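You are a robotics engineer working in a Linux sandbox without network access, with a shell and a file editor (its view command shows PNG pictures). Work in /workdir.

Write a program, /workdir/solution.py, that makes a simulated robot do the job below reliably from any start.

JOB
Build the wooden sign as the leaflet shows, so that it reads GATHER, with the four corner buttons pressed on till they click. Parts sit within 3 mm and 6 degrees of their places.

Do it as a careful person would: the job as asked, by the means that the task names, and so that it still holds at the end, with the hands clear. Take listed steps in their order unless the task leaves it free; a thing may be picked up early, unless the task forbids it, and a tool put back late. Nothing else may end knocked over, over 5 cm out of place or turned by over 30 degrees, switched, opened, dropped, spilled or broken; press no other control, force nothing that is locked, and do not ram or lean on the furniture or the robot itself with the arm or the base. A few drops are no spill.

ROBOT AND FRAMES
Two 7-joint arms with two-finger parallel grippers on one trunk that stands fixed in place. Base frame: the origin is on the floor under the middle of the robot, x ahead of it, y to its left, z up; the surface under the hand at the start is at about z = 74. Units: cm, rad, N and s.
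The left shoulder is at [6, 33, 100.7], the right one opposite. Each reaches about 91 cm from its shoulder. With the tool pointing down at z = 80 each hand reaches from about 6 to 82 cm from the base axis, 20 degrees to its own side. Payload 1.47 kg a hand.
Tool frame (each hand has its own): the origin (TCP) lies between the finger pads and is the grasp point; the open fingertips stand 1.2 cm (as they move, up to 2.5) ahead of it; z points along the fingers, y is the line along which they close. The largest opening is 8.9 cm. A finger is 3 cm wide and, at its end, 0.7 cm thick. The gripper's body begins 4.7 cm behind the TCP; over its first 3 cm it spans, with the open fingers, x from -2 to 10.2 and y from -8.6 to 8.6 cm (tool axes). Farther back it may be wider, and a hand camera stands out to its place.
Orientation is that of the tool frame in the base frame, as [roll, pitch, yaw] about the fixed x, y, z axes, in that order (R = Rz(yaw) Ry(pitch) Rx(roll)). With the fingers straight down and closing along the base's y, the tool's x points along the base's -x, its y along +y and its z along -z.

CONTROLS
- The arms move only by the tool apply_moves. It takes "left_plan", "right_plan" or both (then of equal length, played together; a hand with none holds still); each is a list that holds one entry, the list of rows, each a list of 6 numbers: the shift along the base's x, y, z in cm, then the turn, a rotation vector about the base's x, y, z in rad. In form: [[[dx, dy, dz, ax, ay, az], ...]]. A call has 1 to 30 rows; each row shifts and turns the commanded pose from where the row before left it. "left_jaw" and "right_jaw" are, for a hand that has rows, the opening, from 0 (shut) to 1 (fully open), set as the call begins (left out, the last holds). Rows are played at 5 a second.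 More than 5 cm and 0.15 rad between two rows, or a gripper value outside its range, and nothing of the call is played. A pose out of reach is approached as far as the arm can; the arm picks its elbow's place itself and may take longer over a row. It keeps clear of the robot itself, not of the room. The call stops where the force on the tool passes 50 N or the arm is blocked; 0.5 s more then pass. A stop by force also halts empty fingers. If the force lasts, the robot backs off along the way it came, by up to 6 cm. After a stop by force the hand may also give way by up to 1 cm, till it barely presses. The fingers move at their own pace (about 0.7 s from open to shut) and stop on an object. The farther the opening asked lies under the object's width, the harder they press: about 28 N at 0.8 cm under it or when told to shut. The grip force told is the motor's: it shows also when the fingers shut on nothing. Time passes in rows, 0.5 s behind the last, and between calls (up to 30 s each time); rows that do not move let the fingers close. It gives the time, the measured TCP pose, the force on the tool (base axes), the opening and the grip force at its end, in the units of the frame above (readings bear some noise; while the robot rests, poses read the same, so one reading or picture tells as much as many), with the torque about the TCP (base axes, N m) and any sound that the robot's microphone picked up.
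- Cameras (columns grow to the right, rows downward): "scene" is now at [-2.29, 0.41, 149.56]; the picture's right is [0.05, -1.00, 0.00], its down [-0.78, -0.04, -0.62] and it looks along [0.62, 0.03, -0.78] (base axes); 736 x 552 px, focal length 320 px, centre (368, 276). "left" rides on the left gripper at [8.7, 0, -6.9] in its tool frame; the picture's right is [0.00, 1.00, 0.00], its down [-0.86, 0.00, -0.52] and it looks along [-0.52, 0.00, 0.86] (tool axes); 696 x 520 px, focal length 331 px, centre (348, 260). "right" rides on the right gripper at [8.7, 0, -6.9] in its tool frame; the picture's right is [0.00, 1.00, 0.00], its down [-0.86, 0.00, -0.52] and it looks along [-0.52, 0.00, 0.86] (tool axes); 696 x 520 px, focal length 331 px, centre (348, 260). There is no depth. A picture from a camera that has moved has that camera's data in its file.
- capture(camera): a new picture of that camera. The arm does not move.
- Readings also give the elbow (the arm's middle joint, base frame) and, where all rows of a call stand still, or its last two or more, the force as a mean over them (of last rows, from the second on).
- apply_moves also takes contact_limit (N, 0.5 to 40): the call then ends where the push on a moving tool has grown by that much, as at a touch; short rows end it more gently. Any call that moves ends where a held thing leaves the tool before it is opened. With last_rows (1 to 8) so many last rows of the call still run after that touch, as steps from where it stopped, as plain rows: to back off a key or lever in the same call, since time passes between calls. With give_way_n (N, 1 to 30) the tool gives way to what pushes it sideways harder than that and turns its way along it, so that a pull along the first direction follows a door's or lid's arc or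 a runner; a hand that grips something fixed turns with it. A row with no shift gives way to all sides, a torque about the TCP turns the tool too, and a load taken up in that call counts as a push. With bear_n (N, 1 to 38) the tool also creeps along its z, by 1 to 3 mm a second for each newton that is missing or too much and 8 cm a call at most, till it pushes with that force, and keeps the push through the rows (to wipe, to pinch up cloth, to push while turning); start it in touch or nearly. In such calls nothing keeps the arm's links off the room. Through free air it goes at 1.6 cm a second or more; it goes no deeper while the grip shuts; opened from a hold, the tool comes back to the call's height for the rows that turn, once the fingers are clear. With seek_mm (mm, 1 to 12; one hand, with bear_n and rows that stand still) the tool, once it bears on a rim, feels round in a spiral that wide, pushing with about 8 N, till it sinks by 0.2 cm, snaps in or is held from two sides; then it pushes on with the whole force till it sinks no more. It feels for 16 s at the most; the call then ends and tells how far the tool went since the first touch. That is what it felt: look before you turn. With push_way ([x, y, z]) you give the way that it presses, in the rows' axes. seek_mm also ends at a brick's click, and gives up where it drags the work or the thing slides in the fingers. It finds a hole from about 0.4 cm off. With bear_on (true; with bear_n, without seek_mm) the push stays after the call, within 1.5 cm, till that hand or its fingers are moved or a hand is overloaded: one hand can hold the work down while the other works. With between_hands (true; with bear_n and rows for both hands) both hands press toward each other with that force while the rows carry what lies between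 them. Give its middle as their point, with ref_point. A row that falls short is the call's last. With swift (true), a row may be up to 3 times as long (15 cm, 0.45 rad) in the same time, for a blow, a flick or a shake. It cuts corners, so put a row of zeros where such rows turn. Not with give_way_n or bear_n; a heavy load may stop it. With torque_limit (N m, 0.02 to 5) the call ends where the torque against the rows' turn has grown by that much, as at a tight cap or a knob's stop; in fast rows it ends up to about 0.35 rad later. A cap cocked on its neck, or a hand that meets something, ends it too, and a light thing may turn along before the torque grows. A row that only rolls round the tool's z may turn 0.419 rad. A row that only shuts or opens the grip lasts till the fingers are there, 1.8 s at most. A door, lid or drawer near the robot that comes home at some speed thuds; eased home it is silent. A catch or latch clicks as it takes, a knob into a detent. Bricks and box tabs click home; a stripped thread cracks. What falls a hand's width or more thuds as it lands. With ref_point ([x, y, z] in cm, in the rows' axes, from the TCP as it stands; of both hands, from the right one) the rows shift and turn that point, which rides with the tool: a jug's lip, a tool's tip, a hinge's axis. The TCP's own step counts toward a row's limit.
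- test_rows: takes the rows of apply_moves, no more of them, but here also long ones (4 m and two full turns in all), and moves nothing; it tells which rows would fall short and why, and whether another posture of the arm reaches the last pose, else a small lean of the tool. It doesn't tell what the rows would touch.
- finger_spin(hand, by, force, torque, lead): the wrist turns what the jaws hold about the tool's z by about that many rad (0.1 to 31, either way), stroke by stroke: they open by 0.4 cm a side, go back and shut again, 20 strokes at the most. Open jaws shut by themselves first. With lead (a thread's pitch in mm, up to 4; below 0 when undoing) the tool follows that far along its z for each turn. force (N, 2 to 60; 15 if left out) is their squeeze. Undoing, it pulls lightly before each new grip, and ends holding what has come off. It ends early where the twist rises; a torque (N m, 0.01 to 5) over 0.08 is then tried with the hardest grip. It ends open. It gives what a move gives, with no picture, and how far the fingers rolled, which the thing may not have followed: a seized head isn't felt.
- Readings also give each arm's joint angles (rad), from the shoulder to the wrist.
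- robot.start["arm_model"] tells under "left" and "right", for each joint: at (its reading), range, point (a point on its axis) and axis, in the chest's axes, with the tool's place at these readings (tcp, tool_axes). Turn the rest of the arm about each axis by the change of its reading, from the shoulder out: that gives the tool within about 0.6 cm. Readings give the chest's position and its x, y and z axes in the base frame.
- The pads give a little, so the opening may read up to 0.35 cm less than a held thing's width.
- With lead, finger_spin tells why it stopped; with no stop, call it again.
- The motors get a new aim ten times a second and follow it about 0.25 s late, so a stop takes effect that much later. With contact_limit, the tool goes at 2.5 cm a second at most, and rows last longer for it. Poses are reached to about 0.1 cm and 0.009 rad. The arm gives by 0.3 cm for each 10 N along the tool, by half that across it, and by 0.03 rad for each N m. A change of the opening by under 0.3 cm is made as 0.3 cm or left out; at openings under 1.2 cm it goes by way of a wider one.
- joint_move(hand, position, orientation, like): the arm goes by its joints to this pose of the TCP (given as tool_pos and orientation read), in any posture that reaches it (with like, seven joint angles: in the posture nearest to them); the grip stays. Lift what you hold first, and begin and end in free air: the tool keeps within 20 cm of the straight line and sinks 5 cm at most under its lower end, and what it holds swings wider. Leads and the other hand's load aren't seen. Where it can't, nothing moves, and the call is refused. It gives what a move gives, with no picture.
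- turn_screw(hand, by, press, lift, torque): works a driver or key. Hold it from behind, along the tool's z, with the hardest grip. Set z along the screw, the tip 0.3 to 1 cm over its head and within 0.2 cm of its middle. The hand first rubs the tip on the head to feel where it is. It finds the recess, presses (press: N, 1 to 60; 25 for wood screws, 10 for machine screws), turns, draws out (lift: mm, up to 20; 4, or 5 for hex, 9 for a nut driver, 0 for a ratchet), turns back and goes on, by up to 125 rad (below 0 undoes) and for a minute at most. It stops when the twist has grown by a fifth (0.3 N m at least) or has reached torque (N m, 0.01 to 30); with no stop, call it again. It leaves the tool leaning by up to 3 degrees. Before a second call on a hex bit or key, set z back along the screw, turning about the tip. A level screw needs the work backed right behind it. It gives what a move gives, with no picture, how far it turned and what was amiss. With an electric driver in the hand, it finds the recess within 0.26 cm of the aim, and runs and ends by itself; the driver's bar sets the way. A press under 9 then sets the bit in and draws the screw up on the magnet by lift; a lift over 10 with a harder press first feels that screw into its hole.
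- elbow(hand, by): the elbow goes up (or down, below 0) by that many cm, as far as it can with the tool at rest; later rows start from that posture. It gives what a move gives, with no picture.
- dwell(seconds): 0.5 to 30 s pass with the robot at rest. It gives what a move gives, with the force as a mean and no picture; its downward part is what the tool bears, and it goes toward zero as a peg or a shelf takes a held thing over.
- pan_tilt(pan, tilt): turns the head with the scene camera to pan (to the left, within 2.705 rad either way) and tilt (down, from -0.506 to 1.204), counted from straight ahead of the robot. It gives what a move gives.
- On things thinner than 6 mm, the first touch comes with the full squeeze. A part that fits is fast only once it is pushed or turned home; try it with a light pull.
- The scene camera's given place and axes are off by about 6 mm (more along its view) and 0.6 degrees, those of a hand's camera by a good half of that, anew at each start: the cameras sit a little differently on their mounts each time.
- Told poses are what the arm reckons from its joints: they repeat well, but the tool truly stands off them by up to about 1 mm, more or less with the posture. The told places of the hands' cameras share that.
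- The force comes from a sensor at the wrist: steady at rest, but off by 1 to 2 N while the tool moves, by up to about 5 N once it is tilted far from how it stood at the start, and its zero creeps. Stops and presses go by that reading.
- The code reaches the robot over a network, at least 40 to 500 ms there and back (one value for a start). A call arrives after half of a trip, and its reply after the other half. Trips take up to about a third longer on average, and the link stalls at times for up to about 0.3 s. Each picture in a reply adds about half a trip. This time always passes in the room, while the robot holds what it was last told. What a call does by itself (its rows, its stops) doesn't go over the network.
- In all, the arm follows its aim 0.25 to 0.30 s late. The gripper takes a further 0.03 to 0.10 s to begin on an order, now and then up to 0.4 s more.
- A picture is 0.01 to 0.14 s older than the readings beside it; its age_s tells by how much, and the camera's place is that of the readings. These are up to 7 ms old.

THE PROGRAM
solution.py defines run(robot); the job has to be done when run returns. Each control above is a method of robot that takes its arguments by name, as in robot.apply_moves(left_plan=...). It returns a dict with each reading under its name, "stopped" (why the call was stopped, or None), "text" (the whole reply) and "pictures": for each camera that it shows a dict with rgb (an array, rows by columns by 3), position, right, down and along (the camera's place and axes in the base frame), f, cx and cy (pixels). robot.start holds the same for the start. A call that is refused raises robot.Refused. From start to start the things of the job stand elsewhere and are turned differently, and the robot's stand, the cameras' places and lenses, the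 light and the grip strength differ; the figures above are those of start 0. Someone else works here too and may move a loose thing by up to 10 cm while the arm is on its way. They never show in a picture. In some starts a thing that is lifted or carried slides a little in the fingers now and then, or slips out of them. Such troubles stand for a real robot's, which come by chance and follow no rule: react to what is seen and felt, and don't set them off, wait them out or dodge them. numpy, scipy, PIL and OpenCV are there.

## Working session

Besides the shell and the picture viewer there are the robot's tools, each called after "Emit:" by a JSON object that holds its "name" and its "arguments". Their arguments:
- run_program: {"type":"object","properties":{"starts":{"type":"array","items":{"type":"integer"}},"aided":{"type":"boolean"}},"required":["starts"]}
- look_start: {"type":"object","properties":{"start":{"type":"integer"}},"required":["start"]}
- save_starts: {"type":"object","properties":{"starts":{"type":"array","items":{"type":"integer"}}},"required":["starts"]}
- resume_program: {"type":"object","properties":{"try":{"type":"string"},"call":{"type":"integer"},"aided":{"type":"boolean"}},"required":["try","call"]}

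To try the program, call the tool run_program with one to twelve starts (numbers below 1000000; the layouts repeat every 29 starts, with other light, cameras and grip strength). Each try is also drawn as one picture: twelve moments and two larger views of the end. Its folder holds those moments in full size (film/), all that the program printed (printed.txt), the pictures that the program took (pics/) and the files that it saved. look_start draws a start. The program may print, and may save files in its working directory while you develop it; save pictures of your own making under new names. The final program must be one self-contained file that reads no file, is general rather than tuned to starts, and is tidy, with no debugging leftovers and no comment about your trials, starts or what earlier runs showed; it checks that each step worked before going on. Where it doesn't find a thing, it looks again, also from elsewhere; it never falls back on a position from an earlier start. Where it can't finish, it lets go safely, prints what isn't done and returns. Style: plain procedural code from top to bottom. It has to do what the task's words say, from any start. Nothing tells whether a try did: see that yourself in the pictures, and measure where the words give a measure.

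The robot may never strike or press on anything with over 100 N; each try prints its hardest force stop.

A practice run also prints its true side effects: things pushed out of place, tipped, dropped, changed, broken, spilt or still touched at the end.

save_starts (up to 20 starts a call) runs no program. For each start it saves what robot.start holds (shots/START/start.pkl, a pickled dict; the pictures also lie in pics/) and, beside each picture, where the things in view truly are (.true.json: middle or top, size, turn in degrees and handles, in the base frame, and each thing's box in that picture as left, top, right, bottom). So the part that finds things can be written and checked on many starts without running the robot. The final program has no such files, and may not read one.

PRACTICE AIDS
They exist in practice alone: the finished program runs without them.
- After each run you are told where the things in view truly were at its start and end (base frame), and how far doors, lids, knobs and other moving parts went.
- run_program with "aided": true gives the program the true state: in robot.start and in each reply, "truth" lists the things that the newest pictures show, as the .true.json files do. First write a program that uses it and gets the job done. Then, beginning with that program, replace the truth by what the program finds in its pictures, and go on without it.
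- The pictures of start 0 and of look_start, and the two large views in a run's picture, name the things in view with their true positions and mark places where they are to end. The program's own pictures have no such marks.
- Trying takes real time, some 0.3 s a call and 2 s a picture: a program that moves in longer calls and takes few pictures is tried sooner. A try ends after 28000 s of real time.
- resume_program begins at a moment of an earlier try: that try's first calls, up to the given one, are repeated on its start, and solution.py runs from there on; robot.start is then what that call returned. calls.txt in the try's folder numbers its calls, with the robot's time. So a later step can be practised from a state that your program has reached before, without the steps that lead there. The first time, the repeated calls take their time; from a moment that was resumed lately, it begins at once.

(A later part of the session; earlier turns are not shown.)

View /workdir/runs/029_start167/film.png

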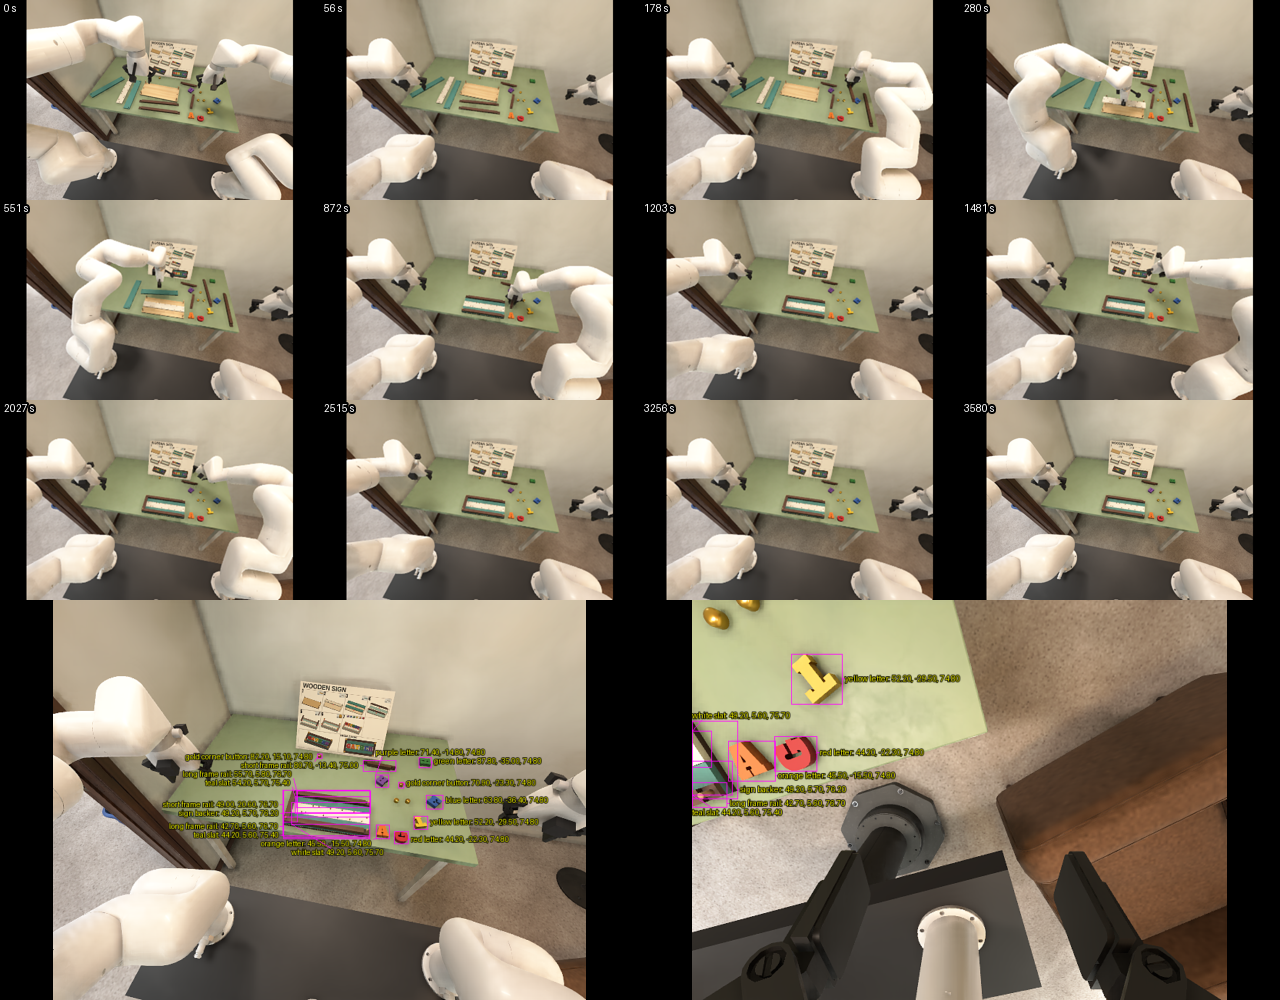

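```bash
cd /workdir && wc -l src/*.py && cat src/6_plan.py
```

```text
   87 src/1_head.py
  154 src/2_shapes.py
  212 src/3_see.py
  307 src/4_find.py
  228 src/5_move.py
  313 src/6_plan.py
  502 src/7_work.py
 1803 total
# ---------------------------------------------------------------- planning grips and places

CARRY = 6.2    # height of a carried part's underside over the table


def make_slots():
    """The leaflet's steps: a kind of part, its place on the backer, and the heights over that
    place at which it meets a pin or a neighbour's edge on its way down."""
    slots = [('white slat', flat(0, 0, 0.85), [0.9]),
             ('teal slat', flat(0, 5, 0.85, np.pi), [3.55, 1]), ('teal slat', flat(0, -5, 0.85), [3.55, 1])]
    slots += [('long rail', flat(0, y, 1.85), [2.55]) for y in (6.5, -6.5)]
    slots += [('short rail', flat(x, 0, 1.85, np.pi / 2), [1.75, 0.8]) for x in (-15, 15)]
    slots += [('button', flat(x, y, 3.45), [0.95]) for x, y in POSTS]
    slots += [(letter, flat(x, 0, 1.85), [0.72]) for letter, x in zip('GATHER', LETTER_PLACES)]
    return [dict(kind=kind, place=place, ledges=ledges) for kind, place, ledges in slots]


def ways_round(kind):
    """The turns of a part that leave it fitting its place."""
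    if kind == 'button':
        return np.linspace(0, 2 * np.pi, 16, endpoint=False)
    return [0, np.pi] if 'rail' in kind else [0]


def grip_pose(kind, offset, heading, tilt):
    """The tool in the part's frame, with the fingertips just clear of the part's underside."""
    tip = fingertip(2 * SHAPES[kind]['half'][1])
    ahead = 1.5 * (np.cos(tilt) - 1 + min(tilt / 0.8, 1)) - tip * np.sin(tilt)
    height = (0.4 if 'slat' in kind else 0.5) + 1.5 * np.sin(tilt) + tip * np.cos(tilt)
    return flat(offset, 0, 0, heading) @ pointing((ahead, 0, height), 0, tilt)


def hand_points(opening):
    """Points all over the gripper and its camera."""
    clouds = []
    for low, high in [*hand_boxes(opening), box(3.3, 2.2, -11, -5.5, 7.2)]:
        counts = np.clip((high - np.array(low)) / 0.25 + 1, 2, (10, 4, 3)).astype(int)
        clouds.append(lattice(*[np.linspace(*ends) for ends in zip(low, high, counts)]))
    return np.vstack(clouds)


def gap(points, but):
    """The least room between these points, coming straight down, and the parts other than `but`."""
    least = 9.0
    points = points[points[:, 2] < pose(now['table'])[2, 3] + 6]
    for part in in_state('loose', 'placed'):
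        if part is not but and len(points):
            local, boxes = apply(inv(pose(part)), points)[:, None], SHAPES[part['kind']]['boxes']
            beside = np.maximum(boxes[:, 0] - local, local - boxes[:, 1])[..., :2].max(2)
            least = min(least, np.maximum(beside, 3 * (local[..., 2] - boxes[:, 1, 2])).min())
    return least


def body_points(kind, step=1.2):
    half = SHAPES[kind]['half'] * (0.8 if kind == 'button' else 1)
    return lattice(*[np.linspace(-h, h, int(2 * h / step) + 2) for h in half], [0])


def overhang(points):
    """How far these points reach over things that stand on the table or beyond its back and sides."""
    beyond = points[points[:, 0] > 48]
    return at_cells(distance_to(now['off limits'] == 0), beyond).max(initial=0)


def grip_choices(kind):
    """Rows of how far along the part, which way round, how far tilted and how far askew the fingers may take it."""
    if is_long(kind):
        return lattice(np.arange(-10, 10.1), (0, np.pi), (0, 0.3), [0])
    tilts = (0, 0.25, 0.5, 0.7, 0.9, 1.05)
    if kind == 'short rail':
        return lattice((-4, -2, 0, 2, 4), (0, np.pi), tilts, np.arange(-4, 5) * np.pi / 12)
    rows = lattice((-0.8, 0, 0.8), (0, np.pi), tilts, np.arange(-6, 6) * np.pi / 12)
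    return rows[(rows[:, 0] == 0) | (rows[:, 2] == 0)]


def grips(part):
    """The ways in which a hand can take the part as it lies, the best first. A grip is askew
    if the closing fingers have to swing the part round; such a one only serves to fetch it."""
    kind, T, found = part['kind'], pose(part), []
    half = SHAPES[kind]['half']
    for offset, heading, tilt, skew in grip_choices(kind):
        pivot = flat(offset if kind == 'short rail' else 0, 0)
        held, hold = pivot @ flat(0, 0, 0, skew) @ inv(pivot), grip_pose(kind, offset, heading, tilt)
        askew, width = bool(skew) and kind != 'button', 2 * half[1]
        cost = 2 * tilt + abs(offset) / half[0] * 1.3 + part['failures'] * np.random.rand() / 2
        if askew and kind in OUTLINES:
            width, cost = 2 * half @ (abs(np.sin(skew)), np.cos(skew)), cost + 2 + abs(np.sin(2 * skew))
        elif askew:
            width, cost = width / np.cos(skew) + 2.3 * abs(np.tan(skew)), cost + 2 + abs(skew)
        for hand in HANDS:
            effort = max(strain(hand, T @ held @ hold), strain(hand, raised(T @ held @ hold, CARRY)))
            if effort < np.inf:
                found.append(dict(part=part, hand=hand, held=held, hold=hold, askew=askew, width=width,
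                                  cost=cost + effort))
    return sorted(found, key=lambda grip: grip['cost'])


def crowding(grip):
    """The cost of the neighbours being close to the fingers; sets how wide these open."""
    if 'crowding' not in grip:
        part = grip['part']
        held = pose(part) @ grip['held']
        points = apply(held @ grip['hold'], hand_points(min(grip['width'] + 0.6, WIDEST)))
        room = gap(points, part)
        grip['opening'] = min(grip['width'] + 0.6 + np.clip(room, 0, 0.6), WIDEST)
        grip['crowding'] = 5 * max(0, 0.5 - room) + 0.3 * overhang(points) if room > 0 else np.inf
        if grip['askew']:
            swung = apply(held, body_points(part['kind']))
            grip['crowding'] += 3 * max(0, 0.4 - gap(swung, part)) + 3 * overhang(swung)
    return grip['crowding']


def letting_go(grip, seat):
    """How far over its seat the part must be let go for the opening fingers to clear the sign."""
    points = apply(seat @ grip['hold'], hand_points(grip['width'] + 0.7))
    return next((drop for drop in (0, 0.3, 0.7, 1.0, 1.4) if gap(points + drop * UP, grip['part']) > 0.12), np.inf)


def plan_fitting(slot):
    """The best grip, with `seat` and `drop`, that takes a loose part straight to the slot."""
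    backer, options = parts[0], []
    for part in in_state('loose'):
        if part['kind'] == slot['kind']:
            for grip in grips(part):
                for way in ways_round(slot['kind']):
                    place = slot['place'] @ flat(0, 0, 0, way)
                    effort = strain(grip['hand'], pose(backer) @ place @ grip['hold'])
                    if effort < np.inf and not grip['askew']:
                        options.append((grip['cost'] + effort, grip, place))
    best, least = None, 12
    for cost, grip, place in sorted(options, key=lambda option: option[0]):
        if cost < least and cost + crowding(grip) < least:
            drop = letting_go(grip, pose(backer) @ place)
            if cost + crowding(grip) + 2 * drop < least:
                best, least = dict(grip, place=place, drop=drop), cost + crowding(grip) + 2 * drop
    return best


def free_spots(part, hands):
    """Costs and poses of places with room for the part and the fingers, in easy reach of one of the hands."""
    kind = part['kind']
    room = distance_to(covered(in_state('loose', 'astray'), part) | now['off limits'] | now['keep clear'])
    spots = lattice(np.arange(38, 76, 1.0), np.arange(-70, 78, 1.0), np.arange(0, np.pi, np.pi / 24))
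    far = np.min([norm(spots[:, :2] - shoulder(hand)[:2], axis=1) for hand in hands], 0)
    spots, far = (values[(far < 69) & (at_cells(room, spots) > 1.5)] for values in (spots, far))
    fingers = lattice((-1.5, 0, 1.5), np.array([-1, 1]) * (SHAPES[kind]['half'][1] + 0.9), [0])
    least = np.full(len(spots), 2.5)
    for x, y, _ in np.vstack([body_points(kind), fingers]):
        cos, sin = np.cos(spots[:, 2]), np.sin(spots[:, 2])
        least = np.minimum(least, at_cells(room, spots[:, :2] + np.c_[x * cos - y * sin, x * sin + y * cos]))
    costs = 2 * (2.5 - least) + 0.03 * norm(spots[:, :2] - pose(part)[:2, 3], axis=1) + 0.1 * np.maximum(far - 62, 0)
    spots, costs = spots[least > 1], (costs + 0.3 * np.random.rand(len(costs)))[least > 1]
    ranks = np.unique(np.int32(np.linspace(0, 1, 400, endpoint=False) ** 3 * len(costs)))
    picks = np.argsort(costs)[ranks[ranks < len(costs)]]
    return [(costs[i], on_table(*spots[i, :2], spots[i, 2] + way)) for i in picks for way in (0, np.pi)]


def plan_parking(part, hands):
    """The best grip, with `spot`, that takes the part to where one of these hands can take it up again."""
    spots = free_spots(part, hands)
    best, least = None, 15
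    for grip in grips(part):
        for cost, spot in spots:
            if grip['cost'] + cost >= least or grip['cost'] + cost + crowding(grip) >= least:
                break
            cost += grip['cost'] + crowding(grip) + strain(grip['hand'], spot @ grip['hold'])
            cost += 0.1 * abs(wrap(angle_of(spot) - angle_of(pose(part))))
            if cost < least:
                best, least = dict(grip, spot=spot), cost
    return best


def plan_nudge(part):
    """A hand, a pose for its shut fingertips on the part's top, and a shift into the open or toward the robot."""
    kind, T, options = part['kind'], pose(part), []
    body = apply(T, body_points(kind))
    for offset, heading, tilt in lattice(np.arange(-2, 3) * (SHAPES[kind]['half'][0] // 4),
                                         np.arange(16) * np.pi / 8, (0, 0.4, 0.8, 1.1)):
        lowest = (-1.5 * (tilt > 0), 0, fingertip(0))
        at = T @ pointing((offset, 0, SHAPES[kind]['height']), heading, tilt) @ inv(frame(lowest))
        for hand in HANDS:
            if strain(hand, at) < np.inf and gap(apply(at, hand_points(0)), part) > 0.05:
                options.append((strain(hand, at) + tilt + abs(offset) / 4, hand, at))
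    if not options:
        return None
    _, hand, at = min(options, key=lambda option: option[0])

    def merit(shift):
        room = min(gap(body + shift, part), 2) + 5 * min(gap(body + shift / 4, part), 0) - overhang(body + shift)
        far = norm((at[:3, 3] + shift - shoulder(hand))[:2])
        return room - 0.4 * max(far - 66, 0) - strain(hand, frame(shift) @ at)

    shifts = [3.5 * np.array([np.cos(angle), np.sin(angle), 0]) for angle in np.arange(24) * np.pi / 12]
    return hand, at, max(shifts, key=merit)


def stray_grips(part):
    """The ways in which a hand can take a part that lies on its side, on its face or on other things."""
    kind, form, found = part['kind'], SHAPES[part['kind']], []
    middle, spins = pose(part) @ form['middle'], [0]
    if kind == 'button':
        spins = np.arange(4) * np.pi / 8 if abs(middle[2, 2]) > 0.95 else [np.arctan2(middle[2, 1], middle[2, 0])]
    offsets = (-0.7, 0, 0.7) if is_small(kind) else np.arange(-4, 5) * form['half'][0] / 6.5
    tilts = (-0.6, -0.3, 0, 0.3, 0.6, 0.9, 1.05) if is_small(kind) else (-0.3, 0, 0.3)
    for lying in [middle @ flat(0, 0, 0, spin) @ Q for spin in spins for Q in QUARTER_TURNS]:
        half = form['size'] @ abs(np.rint(inv(middle) @ lying)[:3, :3]) if kind != 'button' else form['size']
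        if lying[2, 2] < 0.65 or half[1] > 3:
            continue
        for offset, tilt, shallow in lattice(offsets, tilts, (0, 0.3)):
            lift = max(0.6 * np.cos(tilt) + 1.5 * abs(np.sin(tilt)) + 0.35 - half[2], 0) + shallow
            at = lying @ pointing((offset, 0, lift), 0, tilt) @ flat(0, 0, 0.6 - fingertip(2 * half[1]))
            hand = min(HANDS, key=lambda hand: strain(hand, at) + 0.01 * (hand != nearer_hand(at)))
            if strain(hand, at) < np.inf:
                points = apply(at, hand_points(2 * half[1] + 0.8))
                room = min(gap(points, part), 3 * (points[:, 2].min() - pose(now['table'])[2, 3]))
                cost = strain(hand, at) + 0.3 * abs(tilt) + abs(offset) / half[0] + 2 * shallow + 3 * max(0.5 - room, 0)
                if room > 0:
                    found.append(dict(part=part, hand=hand, at=at, lying=lying, face=(inv(lying) @ middle)[:3, 2],
                                      tilt=tilt, width=2 * half[1], opening=2 * half[1] + 0.8 + min(room, 1),
                                      cost=cost + part['failures'] * np.random.rand() / 4))
    return found


def needs_both_hands(grip):
    """Whether the grip takes a slat or rail that lies on its side or face; one hand cannot roll that over."""
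    return not is_small(grip['part']['kind']) and grip['face'][2] < 0.5


def plan_righting(part):
    """The grip, with `goal` for the tool, that sets a fallen part down in the open as nearly face up
    as it can, or just level if that needs both hands."""
    form, options = SHAPES[part['kind']], []
    angles = lattice(np.arange(-7, 8) * 0.15, np.arange(-4, 8) * 0.15)
    leans = np.array([frame(turn=(side, 0, 0)) @ pointing((0, 0, 0), 0, tilt) for side, tilt in angles])
    for grip in stray_grips(part):
        turned_parts = leans @ inv(grip['at']) @ pose(part)
        underside = (turned_parts[:, 2, :3] @ form['edges'][:, :3].T).min(1) + turned_parts[:, 2, 3]
        floor = np.minimum((leans[:, 2, :3] @ hand_points(grip['width'] + 0.8).T).min(1) - 0.1, underside)
        middles = (turned_parts @ form['middle'])[:, :3, 3]
        upward, costs = UP, abs(angles) @ (0.4, 0.2) + (0.3 if is_small(part['kind']) else 1.2) * (underside - floor)
        if needs_both_hands(grip):
            upward = (inv(pose(part)) @ grip['lying'])[:3, 2]
            costs += 5 + 4 * abs(grip['tilt']) + SIDE[grip['hand']] * grip['face'][1]
        costs += 3 * np.arccos((turned_parts[:, 2, :3] @ upward).clip(-1, 1))
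        costs[(underside - floor > 1.5) | (middles[:, 2] - floor > 3.2)] = np.inf
        i = costs.argmin()
        options.append((grip['cost'] + costs[i], grip, flat(*-middles[i, :2], -floor[i]) @ leans[i]))
    best, least = None, 30
    spots, edge_room = {hand: free_spots(part, [hand]) for hand in HANDS}, distance_to(now['off limits'])
    for cost, grip, hold in sorted(options, key=lambda option: option[0])[:30]:
        for spot_cost, spot in spots[grip['hand']]:
            goal = spot @ hold
            total = cost + spot_cost / 2 + strain(grip['hand'], goal) + strain(grip['hand'], raised(goal, 8))
            if total < least:
                total += 0.2 * max(10 - at_cells(edge_room, spot[:3, 3]), 0)
                total += 0.5 * norm(turn_of(goal @ inv(grip['at'])))
            if total < least:
                points = apply(goal, hand_points(grip['width'] + 0.8))
                if gap(points, part) > 0.5 and overhang(points) == 0:
                    best, least = dict(grip, goal=goal), total
    return best


def swept(start, end):
    """The cells over which the backer slides from one spot to another."""
    grid = np.zeros(CELLS.shape[:2], np.uint8)
    for s in np.linspace(0, 1, 12):
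        paint(grid, footprint('backer', start + s * (end - start)))
    return grid


def in_the_way(site, room=1.8):
    start = spot_of(pose(parts[0]))
    path, end = distance_to(swept(start, site)), distance_to(swept(site, site))
    beside = distance_to(swept(start, start))
    blocking = []
    for part in in_state('loose'):
        if part is not parts[0]:
            points = apply(pose(part), body_points(part['kind']))
            margin = min(1.0, at_cells(beside, points).min() - 0.3)
            if at_cells(path, points).min() <= max(margin, 0) or at_cells(end, points).min() < room:
                blocking.append(part)
    return blocking


def choose_site(slots):
    """A spot for the backer at which the hands reach every slot, with little to clear away first."""
    start, edge_room = spot_of(pose(parts[0])), distance_to(now['off limits'])
    handy, options = [], []
    for slot in slots:
        on_left = [pose(part)[1, 3] > 0 for part in in_state('loose') if part['kind'] == slot['kind']]
        handy.append(HANDS if slot['kind'] == 'long rail' or not on_left else ['left' if any(on_left) else 'right'])
    for site in lattice(np.arange(46, 68, 1.0), np.arange(-14, 19, 2.0), np.radians([-100, -90, -80])):
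        T = on_table(*site)
        if at_cells(edge_room, apply(T, body_points('backer', 4))).min() < 1.5:
            continue
        places = [(T @ slot['place'])[:2, 3] for slot in slots]
        far = [{hand: norm(place - shoulder(hand)[:2]) for hand in HANDS} for place in places]
        if max(min(each.values()) for each in far) < 69:
            excess = np.array([min(each[hand] for hand in hands) - 68.5 for each, hands in zip(far, handy)])
            cost = np.clip(excess / 5, 0, 1).sum() + 0.01 * norm(site[:2] - start[:2]) + abs(site[2] + np.pi / 2)
            options.append((cost, site))
    best, least = None, np.inf
    for cost, site in sorted(options, key=lambda option: option[0]):
        if cost >= least:
            break
        for part in in_the_way(site):
            cost += 1.5 if 'slat' in part['kind'] else 1 if is_long(part['kind']) else 0.6
        if cost < least:
            best, least = site, cost
    return best
```

```bash
cd /workdir && cat src/7_work.py | sed -n 1,330p
```

```text
# ---------------------------------------------------------------- taking, carrying and putting down

def close_on(hand, part, hold, opening):
    """Looks at the part from afar and from close by, and shuts the fingers on it.
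    Gives the tool's pose then, or None if the part or the way down to it was not as expected."""
    travel(hand, within_reach(hand, raised(pose(part) @ hold, 13)), WIDEST)
    if home_in([look(hand)], part, False) < 0.4:
        return None
    over = SHAPES[part['kind']]['boxes'][:, 1, 2].max() + 0.4
    if not travel(hand, raised(pose(part) @ hold, over), opening, 2.5):
        return None
    view = look(hand)
    fit([view], [part], [part], (6, 3, 1.5))
    lay(part, pose(part))
    if agreement([view], part, not is_long(part['kind'])) < 0.4:
        return None
    skew = frame((tool(hand) - pose(view))[:3, 3])
    travel(hand, skew @ raised(pose(part) @ hold, over))
    if not rise(hand, (skew @ pose(part) @ hold - tool(hand))[2, 3], 0.3, contact_limit=TOUCH):
        return None
    set_jaw(hand, 0)
    return inv(skew) @ tool(hand)


def holding(grip):
    return reading(grip['hand'], 'grip_width') > 0.6 and 'left the tool' not in (now['reading']['stopped'] or '')


def pick_up(grip):
    hand, part = grip['hand'], grip['part']
    at = close_on(hand, part, grip['held'] @ grip['hold'], grip['opening'])
    if at is None:
        return False
    squarely = abs(reading(hand, 'grip_width') - 2 * SHAPES[part['kind']]['half'][1]) < 0.3
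    if not (holding(grip) and (squarely or grip['askew'])):
        set_jaw(hand, grip['opening'])
        return False
    x, _, z = (inv(at) @ pose(part) @ grip['held'] @ grip['hold'])[:3, 3]
    rehang(part, node(at, ARM, hand=hand), frame((x, 0, z)) @ inv(grip['hold']), GRIPPED)
    part['state'] = 'held'
    return rise(hand, CARRY) and holding(grip)


def carry(grip, end):
    """Carries the part till the tool is at `end`, turning it only near the robot's middle."""
    hand, start = grip['hand'], tool(grip['hand'])
    far = 56 + 15 * np.arccos(-start[2, 2].clip(-1, 1))
    wide = 25 if is_long(grip['part']['kind']) else 45
    for T, sideways in ((start, 99), (start, wide), (end, wide), (end, 99)):
        stop = T.copy()
        stop[:2, 3] = min(T[0, 3], far), np.clip(T[1, 3], -sideways, sideways)
        if norm(stop - tool(hand)) > 1 or norm(turn_of(stop @ inv(tool(hand)))) > 0.1:
            travel(hand, stop, pace=3.5)
        if not holding(grip):
            return False
    return travel(hand, end, pace=3.5) and holding(grip)


def carry_over(grip, goal):
    """Brings the part over `goal`, at the height for carrying."""
    return carry(grip, raised(goal, pose(now['table'])[2, 3] + CARRY - goal[2, 3]) @ inv(grip['part']['home']))


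def let_go(grip):
    set_jaw(grip['hand'], reading(grip['hand'], 'grip_width') + 0.8)


def put_down(grip, spot):
    """Sets the held part on the table; tells whether it lies there."""
    hand, part = grip['hand'], grip['part']
    if not carry_over(grip, spot):
        return False
    if rise(hand, 0.6 - CARRY, 0.4, contact_limit=TOUCH):
        rise(hand, -0.7, 0.1, contact_limit=TOUCH / 2)
    height = (tool(hand) @ part['home'] - spot)[2, 3]
    if height > 0.8:
        rise(hand, CARRY - height)
        return False
    let_go(grip)
    lay(part, spot)
    rise(hand, 12, 3)
    set_jaw(hand, WIDEST)
    return home_in([look(hand)], part, grip['askew']) > 0.5


# ---------------------------------------------------------------- fitting a part to the sign

def seat_of(grip):
    """Where the part is to sit; the letters go by the white slat's pegs."""
    if grip['part']['kind'] in OUTLINES:
        return pose(parts[1]) @ inv(parts[1]['home']) @ grip['place']
    return pose(parts[0]) @ grip['place']


def watch(grip):
    """Sets the free hand's camera over its end of a long part's place."""
    hand = OTHER[grip['hand']]
    side = np.array([0, SIDE[hand], 0])
    target = max(apply(seat_of(grip), [(-14, 0, 2), (14, 0, 2)]), key=lambda point: point @ side)
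    eye = target + 16 * side + (8, 0, 23)
    along = (target - eye) / norm(target - eye)
    right = np.cross((-1, 0, 0), along)
    C = frame(eye)
    C[:3, :3] = np.c_[right / norm(right), np.cross(along, right / norm(right)), along]
    travel(hand, C @ inv(MOUNT))


def study(grip):
    """Fits the part and the sign to new pictures; tells whether both are borne out."""
    part, backer = grip['part'], parts[0]
    views = [look(grip['hand'])] + ([look(OTHER[grip['hand']])] if is_long(part['kind']) else [])
    things = [other for other in members(backer) if other is not part] + [part]
    fit(views, things, things + views, (6, 4, 2.5, 1.5, 1.5))
    lay(backer, pose(backer))
    return agreement(views, part) > 0.4 and agreement(views, backer) > 0.4


def correction(hand, part, goal):
    """The row, in whole steps of the arm, that brings the held part nearest to `goal`."""
    start, T = Rotation.from_matrix(tool(hand)[:3, :3]), pose(part)
    wanted = turn_of(goal @ inv(T)) * (1, 1, part['kind'] != 'button')
    steps = wrap((Rotation.from_rotvec(wanted) * start).as_euler('xyz') - start.as_euler('xyz')) / TURN_STEP
    steps = np.rint(steps) * (abs(steps) > 0.6)
    turn = Rotation.from_euler('xyz', start.as_euler('xyz') + steps * TURN_STEP) * start.inv()
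    tcp = pose(part['parent'])[:3, 3]
    steps = (goal[:3, 3] - tcp - turn.apply(T[:3, 3] - tcp)) / STEP
    return np.r_[np.rint(steps) * (abs(steps) > 0.55) * STEP, turn.as_rotvec()]


def line_up(grip, height):
    """Brings the part, as last studied, to `height` over its seat, and looks and corrects till it is there."""
    hand, part = grip['hand'], grip['part']
    for _ in range(4):
        row = correction(hand, part, raised(seat_of(grip), height))
        if norm(row) < 1e-6:
            break
        play(hand, small_steps(row))
        if not holding(grip) or not study(grip):
            return False
    return True


def height_of(grip):
    return (pose(grip['part']) - seat_of(grip))[2, 3]


def sink(grip, ledges):
    """Lowers the lined-up part, wiggling it past each ledge; tells whether it went all the way."""
    hand, part = grip['hand'], grip['part']
    circle = STEP * np.array([(1, 0), (1, 1), (0, 1), (-1, 1), (-1, 0), (-1, -1), (0, -1), (1, -1)])
    floor = 0.3 if part['kind'] == 'button' else grip['drop']
    path, start = [np.zeros(3)], height_of(grip)
    for step in range(1, int((start - floor) / STEP) + 2):
        if any(-0.45 < start - step * STEP - ledge < 0.1 for ledge in ledges):
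            path += [np.r_[circle[(len(path) + k) % 8], -step * STEP] for k in range(4)]
        else:
            path.append(np.array([0, 0, -step * STEP]))
    path.append(path[-1] * UP)
    play(hand, [np.r_[step, 0, 0, 0] for step in np.diff(path, axis=0)], contact_limit=12)
    return holding(grip) and study(grip) and misfit(part, raised(seat_of(grip), floor)) < 0.3


def press(grip, along, force):
    """Pushes the fitted part down with the shut fingertips, this far from its middle."""
    hand, kind = grip['hand'], grip['part']['kind']
    hold = grip_pose(kind, along, 0 if grip['hold'][0, 0] > 0 else np.pi, 0)
    hold[2, 3] = SHAPES[kind]['height'] + fingertip(0)
    goal = seat_of(grip) @ hold
    if travel(hand, raised(goal, 5), 0):
        travel(hand, raised(goal, 0.8), pace=0.4, contact_limit=force / 2)
        rise(hand, (goal - tool(hand))[2, 3] - 0.03 * force - 0.2, 0.1, contact_limit=force)
        travel(hand, raised(goal, 7), pace=1)
    set_jaw(hand, WIDEST)


def note_placed(grip, slack=SEATED):
    rehang(grip['part'], parts[0], grip['place'], slack)
    grip['part']['state'] = 'placed'


def sits_well(grip):
    """Looks whether the part that was let go sits in its place. The dark gap beside a teal slat
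    makes it look wider, and so higher, than it is."""
    note_placed(grip, (0.05, 0.05, 0.4, 0.05, 0.05, 0.02))
    seen = study(grip) and misfit(grip['part'], seat_of(grip)) < (0.7 if grip['part']['kind'] == 'teal slat' else 0.35)
    note_placed(grip)
    if not seen:
        grip['part']['state'] = 'lost'
    return seen


def see_home(grip):
    """With the hand over the part that was let go: presses it home if need be; tells whether it sits well."""
    kind = grip['part']['kind']
    if kind == 'button':
        for force in (25, 38):
            if now['clicks'] == grip['clicks']:
                press(grip, 0, force)
        grip['part']['clicked'] = now['clicks'] > grip['clicks']
    if sits_well(grip):
        return True
    for along in (-10, 10, 0) if is_long(kind) else (0,):
        press(grip, along, 8)
    return sits_well(grip)


def put_on(grip, slot):
    """Takes the held part to its slot and fits it; tells whether it sits there."""
    hand, kind = grip['hand'], slot['kind']
    if not carry_over(grip, seat_of(grip)):
        return False
    if is_long(kind):
        watch(grip)
    over = max(slot['ledges'][0] + 0.4, 1.9 if kind in OUTLINES else 0)
    for _ in range(4):
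        if not study(grip) or not line_up(grip, over + 0.8) or not line_up(grip, over):
            return False
        if sink(grip, slot['ledges']):
            break
        if not holding(grip):
            return False
        rise(hand, over + 0.8 - height_of(grip), 0.3)
    else:
        return False
    if kind == 'button':
        rise(hand, -1.1, 0.1, contact_limit=30)
    let_go(grip)
    rise(hand, 7, 1)
    set_jaw(hand, WIDEST)
    return see_home(grip)


# ---------------------------------------------------------------- setting things right

def free_hand(grip):
    """Sets down what the hand still holds; a part that has left it is noted as lost below it."""
    hand, part = grip['hand'], grip['part']
    for _ in range(3):
        if part['state'] == 'held' and holding(grip):
            rise(hand, max(pose(now['table'])[2, 3] + CARRY - (tool(hand) @ part['home'])[2, 3], 0), 0.3)
            spots = [spot for _, spot in free_spots(part, [hand]) if strain(hand, spot @ inv(part['home'])) < 1]
            if spots:
                put_down(grip, spots[0])
    if part['state'] == 'held':
        if holding(grip):
            rise(hand, -CARRY, 0.3, contact_limit=TOUCH)
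            let_go(grip)
        lay(part, tool(hand) @ part['home'])
        part['state'] = 'lost'


def turn_over(grip):
    """Leans the hand over by a quarter turn and passes its part to the other one, which takes it from above
    or, if it lay face down, from the opposite side, and sets it down. Tells whether that hand got it."""
    hand, taker, part = grip['hand'], OTHER[grip['hand']], grip['part']
    form, hold = SHAPES[part['kind']], inv(grip['lying']) @ grip['at']
    meeting, quarter = raised(on_table(52, 0), 17), frame(turn=(SIDE[hand] * np.pi / 2, 0, 0))
    along = apply(hold, (0, 0, fingertip(grip['width'])))[0]
    second = dict(part=part, hand=taker, askew=False, width=2 * form['half'][1],
                  hold=grip_pose(part['kind'], along - np.copysign(5.5, along), 0, 0))
    take = (meeting @ quarter if grip['face'][2] < -0.5 else meeting) @ inv(form['middle']) @ second['hold']
    aside = {each: pointing(meeting[:3, 3] + (0, 16 * SIDE[each], 9), 0) for each in HANDS}
    if (carry(grip, meeting @ hold) and glide(hand, meeting @ inv(quarter) @ hold)
            and travel(taker, aside[taker], second['width'] + 1.5) and glide(taker, take @ flat(0, 0, -7))
            and glide(taker, take, contact_limit=TOUCH)):
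        set_jaw(taker, 0)
    taken = abs(reading(taker, 'grip_width') - second['width']) < 0.3
    keeper, leaver = (taker, hand) if taken else (hand, taker)
    set_jaw(leaver, second['width'] + 1.5)
    if norm(row_to(leaver, meeting)[:3]) < 25:
        glide(leaver, tool(leaver) @ flat(0, 0, -8))
        glide(leaver, aside[leaver])
    rest(leaver)
    glide(keeper, pointing(meeting[:3, 3], 0))
    if taken:
        rehang(part, node(tool(taker), ARM, hand=taker), inv(second['hold']), GRIPPED)
        part['state'] = 'held'
        free_hand(second)
    return taken


def set_right(part):
    """Takes up a part that is astray and sets it down again, turned toward face up."""
    grip = plan_righting(part)
    part['failures'] += 1
    if grip is None:
        nudge(part)
        return
    hand, before = grip['hand'], frame(2.5 * grip['lying'][:3, 2]) @ grip['at']
    if (travel(hand, raised(before, 8), grip['opening']) and travel(hand, before, pace=1.5, contact_limit=TOUCH)
            and travel(hand, grip['at'], pace=0.3, contact_limit=TOUCH)):
        set_jaw(hand, 0)
        held = inv(tool(hand)) @ pose(part)
        lifted = holding(grip) and rise(hand, 8, 0.8)
        if not (lifted and needs_both_hands(grip) and turn_over(grip)):
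            if holding(grip):
                carry(grip, raised(grip['goal'], 8))
            if holding(grip):
                rise(hand, (grip['goal'] - tool(hand))[2, 3], 0.4, contact_limit=TOUCH)
            rehang(part, None, tool(hand) @ held, ANYHOW)
            set_jaw(hand, grip['opening'])
            travel(hand, tool(hand) @ flat(0, 0, -4), pace=0.7, contact_limit=TOUCH)
    for each in HANDS:
        rest(each)
    part['state'] = 'lost'
    if not examine(part, pose(part)[:2, 3]):
        take_stock(part)


def nudge(part):
    """Slides a part that no grip can take a little way, with the shut fingertips on its top."""
    plan = plan_nudge(part)
    if plan is not None:
        hand, at, shift = plan
        if travel(hand, raised(at, 8), 0) and travel(hand, raised(at, 0.6), pace=1, contact_limit=TOUCH):
            rise(hand, -0.8, 0.1, contact_limit=TOUCH)
            travel(hand, frame(shift) @ tool(hand), pace=0.3, contact_limit=2 * TOUCH)
            rehang(part, None, frame((*(tool(hand) - at)[:2, 3], 0)) @ pose(part), ANYHOW)
        rest(hand)
    part['state'] = 'lost'
    take_stock(part)


def on_its_pins(grip):
    """Whether a part that was examined lies straight over its seat."""
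    part, seat = grip['part'], seat_of(grip)
    seats = [raised(seat, height_of(grip)) @ flat(0, 0, 0, way) for way in ways_round(part['kind'])]
    return part['state'] == 'astray' and pose(part)[2, 2] > 0.95 and min(misfit(part, T) for T in seats) < 0.3
```

```bash
cd /workdir && sed -n 330,510p src/7_work.py
```

```text
def tidy_up(grip):
    """After a mishap: frees the hand, looks the table over again, and sees home a part that fell on its pins."""
    hand, part = grip['hand'], grip['part']
    part['failures'] += 1
    free_hand(grip)
    for each in HANDS:
        rest(each)
    take_stock(part)
    if 'place' in grip and on_its_pins(grip):
        if is_long(part['kind']):
            watch(grip)
        travel(hand, raised(seat_of(grip) @ grip['hold'], 7), WIDEST)
        if not see_home(grip):
            take_stock(part)
        if on_its_pins(grip) and height_of(grip) < 0.2:
            note_placed(grip)


def park(part, hands):
    """Moves a loose part to a free place where one of these hands can take it, or else makes room round it."""
    grip = plan_parking(part, hands)
    if grip is None:
        nudge(part)
    elif pick_up(grip) and put_down(grip, grip['spot']):
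        rest(grip['hand'])
    else:
        tidy_up(grip)


# ---------------------------------------------------------------- bringing the backer within reach

def draw_backer(site):
    """Slides the backer to the site, pinching a corner post and the peg beside it."""
    backer, options = parts[0], []
    for x, y, heading in lattice((-15, 15), (-3.3, 3.3), (0, np.pi)):
        hold = pointing((x, y, 1.05 + fingertip(7.2)), heading)
        room = gap(apply(pose(backer) @ hold, hand_points(7.9)), backer)
        for hand in HANDS:
            effort = strain(hand, pose(backer) @ hold) + strain(hand, on_table(*site) @ hold)
            options.append((effort + 5 * max(0, 0.4 - room) + 0.1 * y, hand, hold))
    cost, hand, hold = min(options, key=lambda option: option[0])
    at = close_on(hand, backer, hold, 8.1) if cost < np.inf else None
    if at is not None:
        if abs(reading(hand, 'grip_width') - 7.1) < 0.4:
            goal = on_table(*site) @ inv(pose(backer)) @ tool(hand)
            travel(hand, raised(goal, (tool(hand) - goal)[2, 3]), pace=0.5, contact_limit=15)
            lay(backer, tool(hand) @ inv(at) @ pose(backer))
        set_jaw(hand, 8.1)
    rest(hand)


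def make_room():
    """Takes one step toward a backer that lies at its site with nothing in the way; tells whether one was needed."""
    start = spot_of(pose(parts[0]))
    arrived = len(members(parts[0])) > 1 or norm((start - now['site']) * (1, 1, 15)) < 1.5
    site = start if arrived else now['site']
    now['keep clear'] = np.uint8((distance_to(swept(start, site)) < 0.5) | (distance_to(swept(site, site)) < 1.2))
    blocking = in_the_way(site, 0.8 if arrived else 1.8)
    if blocking:
        part = min(blocking, key=lambda part: (plan_parking(part, HANDS) is None, -SHAPES[part['kind']]['half'][0]))
        park(part, HANDS if is_long(part['kind']) else [nearer_hand(pose(part))])
    elif not arrived:
        draw_backer(site)
        take_stock()
    return bool(blocking) or not arrived


# ---------------------------------------------------------------- the job

def attempt(slot, loose):
    """Tries to put one of these parts in the slot, or else to bring one to where that can be done."""
    grip = plan_fitting(slot)
    if grip is None:
        park(min(loose, key=lambda part: part['failures']), [nearer_hand(pose(parts[0]) @ slot['place'])])
        return
    grip['clicks'] = now['clicks']
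    if not (pick_up(grip) and put_on(grip, slot)):
        tidy_up(grip)
    if grip['part']['state'] == 'placed':
        slot['part'] = grip['part']
        rest(grip['hand'])
        if is_long(slot['kind']):
            rest(OTHER[grip['hand']])


def is_filled(slot):
    return 'part' in slot and slot['part']['state'] == 'placed'


def fill(slot):
    """Works till a part sits in this slot, first setting right whatever hinders that; tells whether one does."""
    searches = 0
    for _ in range(40):
        if is_filled(slot):
            break
        loose = [part for part in in_state('loose') if part['kind'] == slot['kind']]
        if in_state('astray'):
            set_right(min(in_state('astray'), key=lambda part: part['failures']))
        elif not loose or parts[0]['state'] != 'loose':
            searches += 1
            if searches > 2:
                break
            find_parts(tour(OVERVIEW + ALL_ROUND + CLOSER))
        elif not make_room():
            attempt(slot, loose)
    return is_filled(slot)


def inspect_sign():
    """Looks the sign over from both sides; a part that is not seen in its place no longer counts as placed."""
    x, y, _ = spot_of(pose(parts[0]))
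    views = []
    for hand in HANDS:
        views += [look_from(hand, x + ahead, y * SIDE[hand] + 9, 24, 0, tilt) for ahead, tilt in ((-4, 0.54), (8, 0.1))]
        rest(hand)
    things = members(parts[0])
    fit(views, things, things + views, (6, 4, 2.5, 1.5, 1.5))
    missing = [part for part in things[1:] if agreement(views, part, is_small(part['kind'])) < 0.4]
    for part in missing:
        part['state'] = 'lost'


def prepare(slots):
    """Finds the parts and a site for the backer, starting over if any of them is missing, as when
    a thing was moved between two pictures. Tells whether there is a site."""
    for more in ([], CLOSER, CLOSER):
        survey(['backer'] + [slot['kind'] for slot in slots], OVERVIEW + ALL_ROUND + more)
        now['site'] = choose_site(slots) if parts[0]['state'] == 'loose' else None
        if now['site'] is not None and not in_state('lost'):
            break
    return now['site'] is not None


def build(slots):
    """Fills the slots in their order and inspects the sign; letters that have come off are put on again."""
    for _ in range(3):
        if not all(fill(slot) for slot in slots):
            break
        inspect_sign()
        missing = {part['kind'] for part in in_state('lost')}
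        if not missing or not missing.issubset(OUTLINES):
            break


def withdraw(hand):
    """Lowers whatever the hand still holds till it touches, lets go and goes to rest."""
    width = reading(hand, 'grip_width')
    if width > 0.6 and reading(hand, 'finger_force') > 10:
        rise(hand, pose(now['table'])[2, 3] + 2.5 - tool(hand)[2, 3], 0.4, contact_limit=TOUCH)
        set_jaw(hand, width + 0.8)
    rest(hand)


def run(robot):
    now.clear()
    now.update(robot=robot, reading=robot.start, wall=55, clicks=0)
    now['table'] = node(flat(0, 0, 74), (1e-4, 1e-4, 1, 0.001, 0.001, 1e-6))
    slots = make_slots()
    try:
        for hand in HANDS:
            rest(hand)
        if prepare(slots):
            build(slots)
        else:
            print('Found no backer, or no place for it that both hands reach.')
    except robot.Refused as refusal:
        print('The robot refused a call:', refusal)
    for hand in HANDS:
        withdraw(hand)
    undone = [slot['kind'] for slot in slots if not is_filled(slot)]
    undone += ['the click of a button' for part in in_state('placed') if part.get('clicked') is False]
    print('Not done: ' + ', '.join(undone) if undone else 'The sign is built and reads GATHER.')
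```

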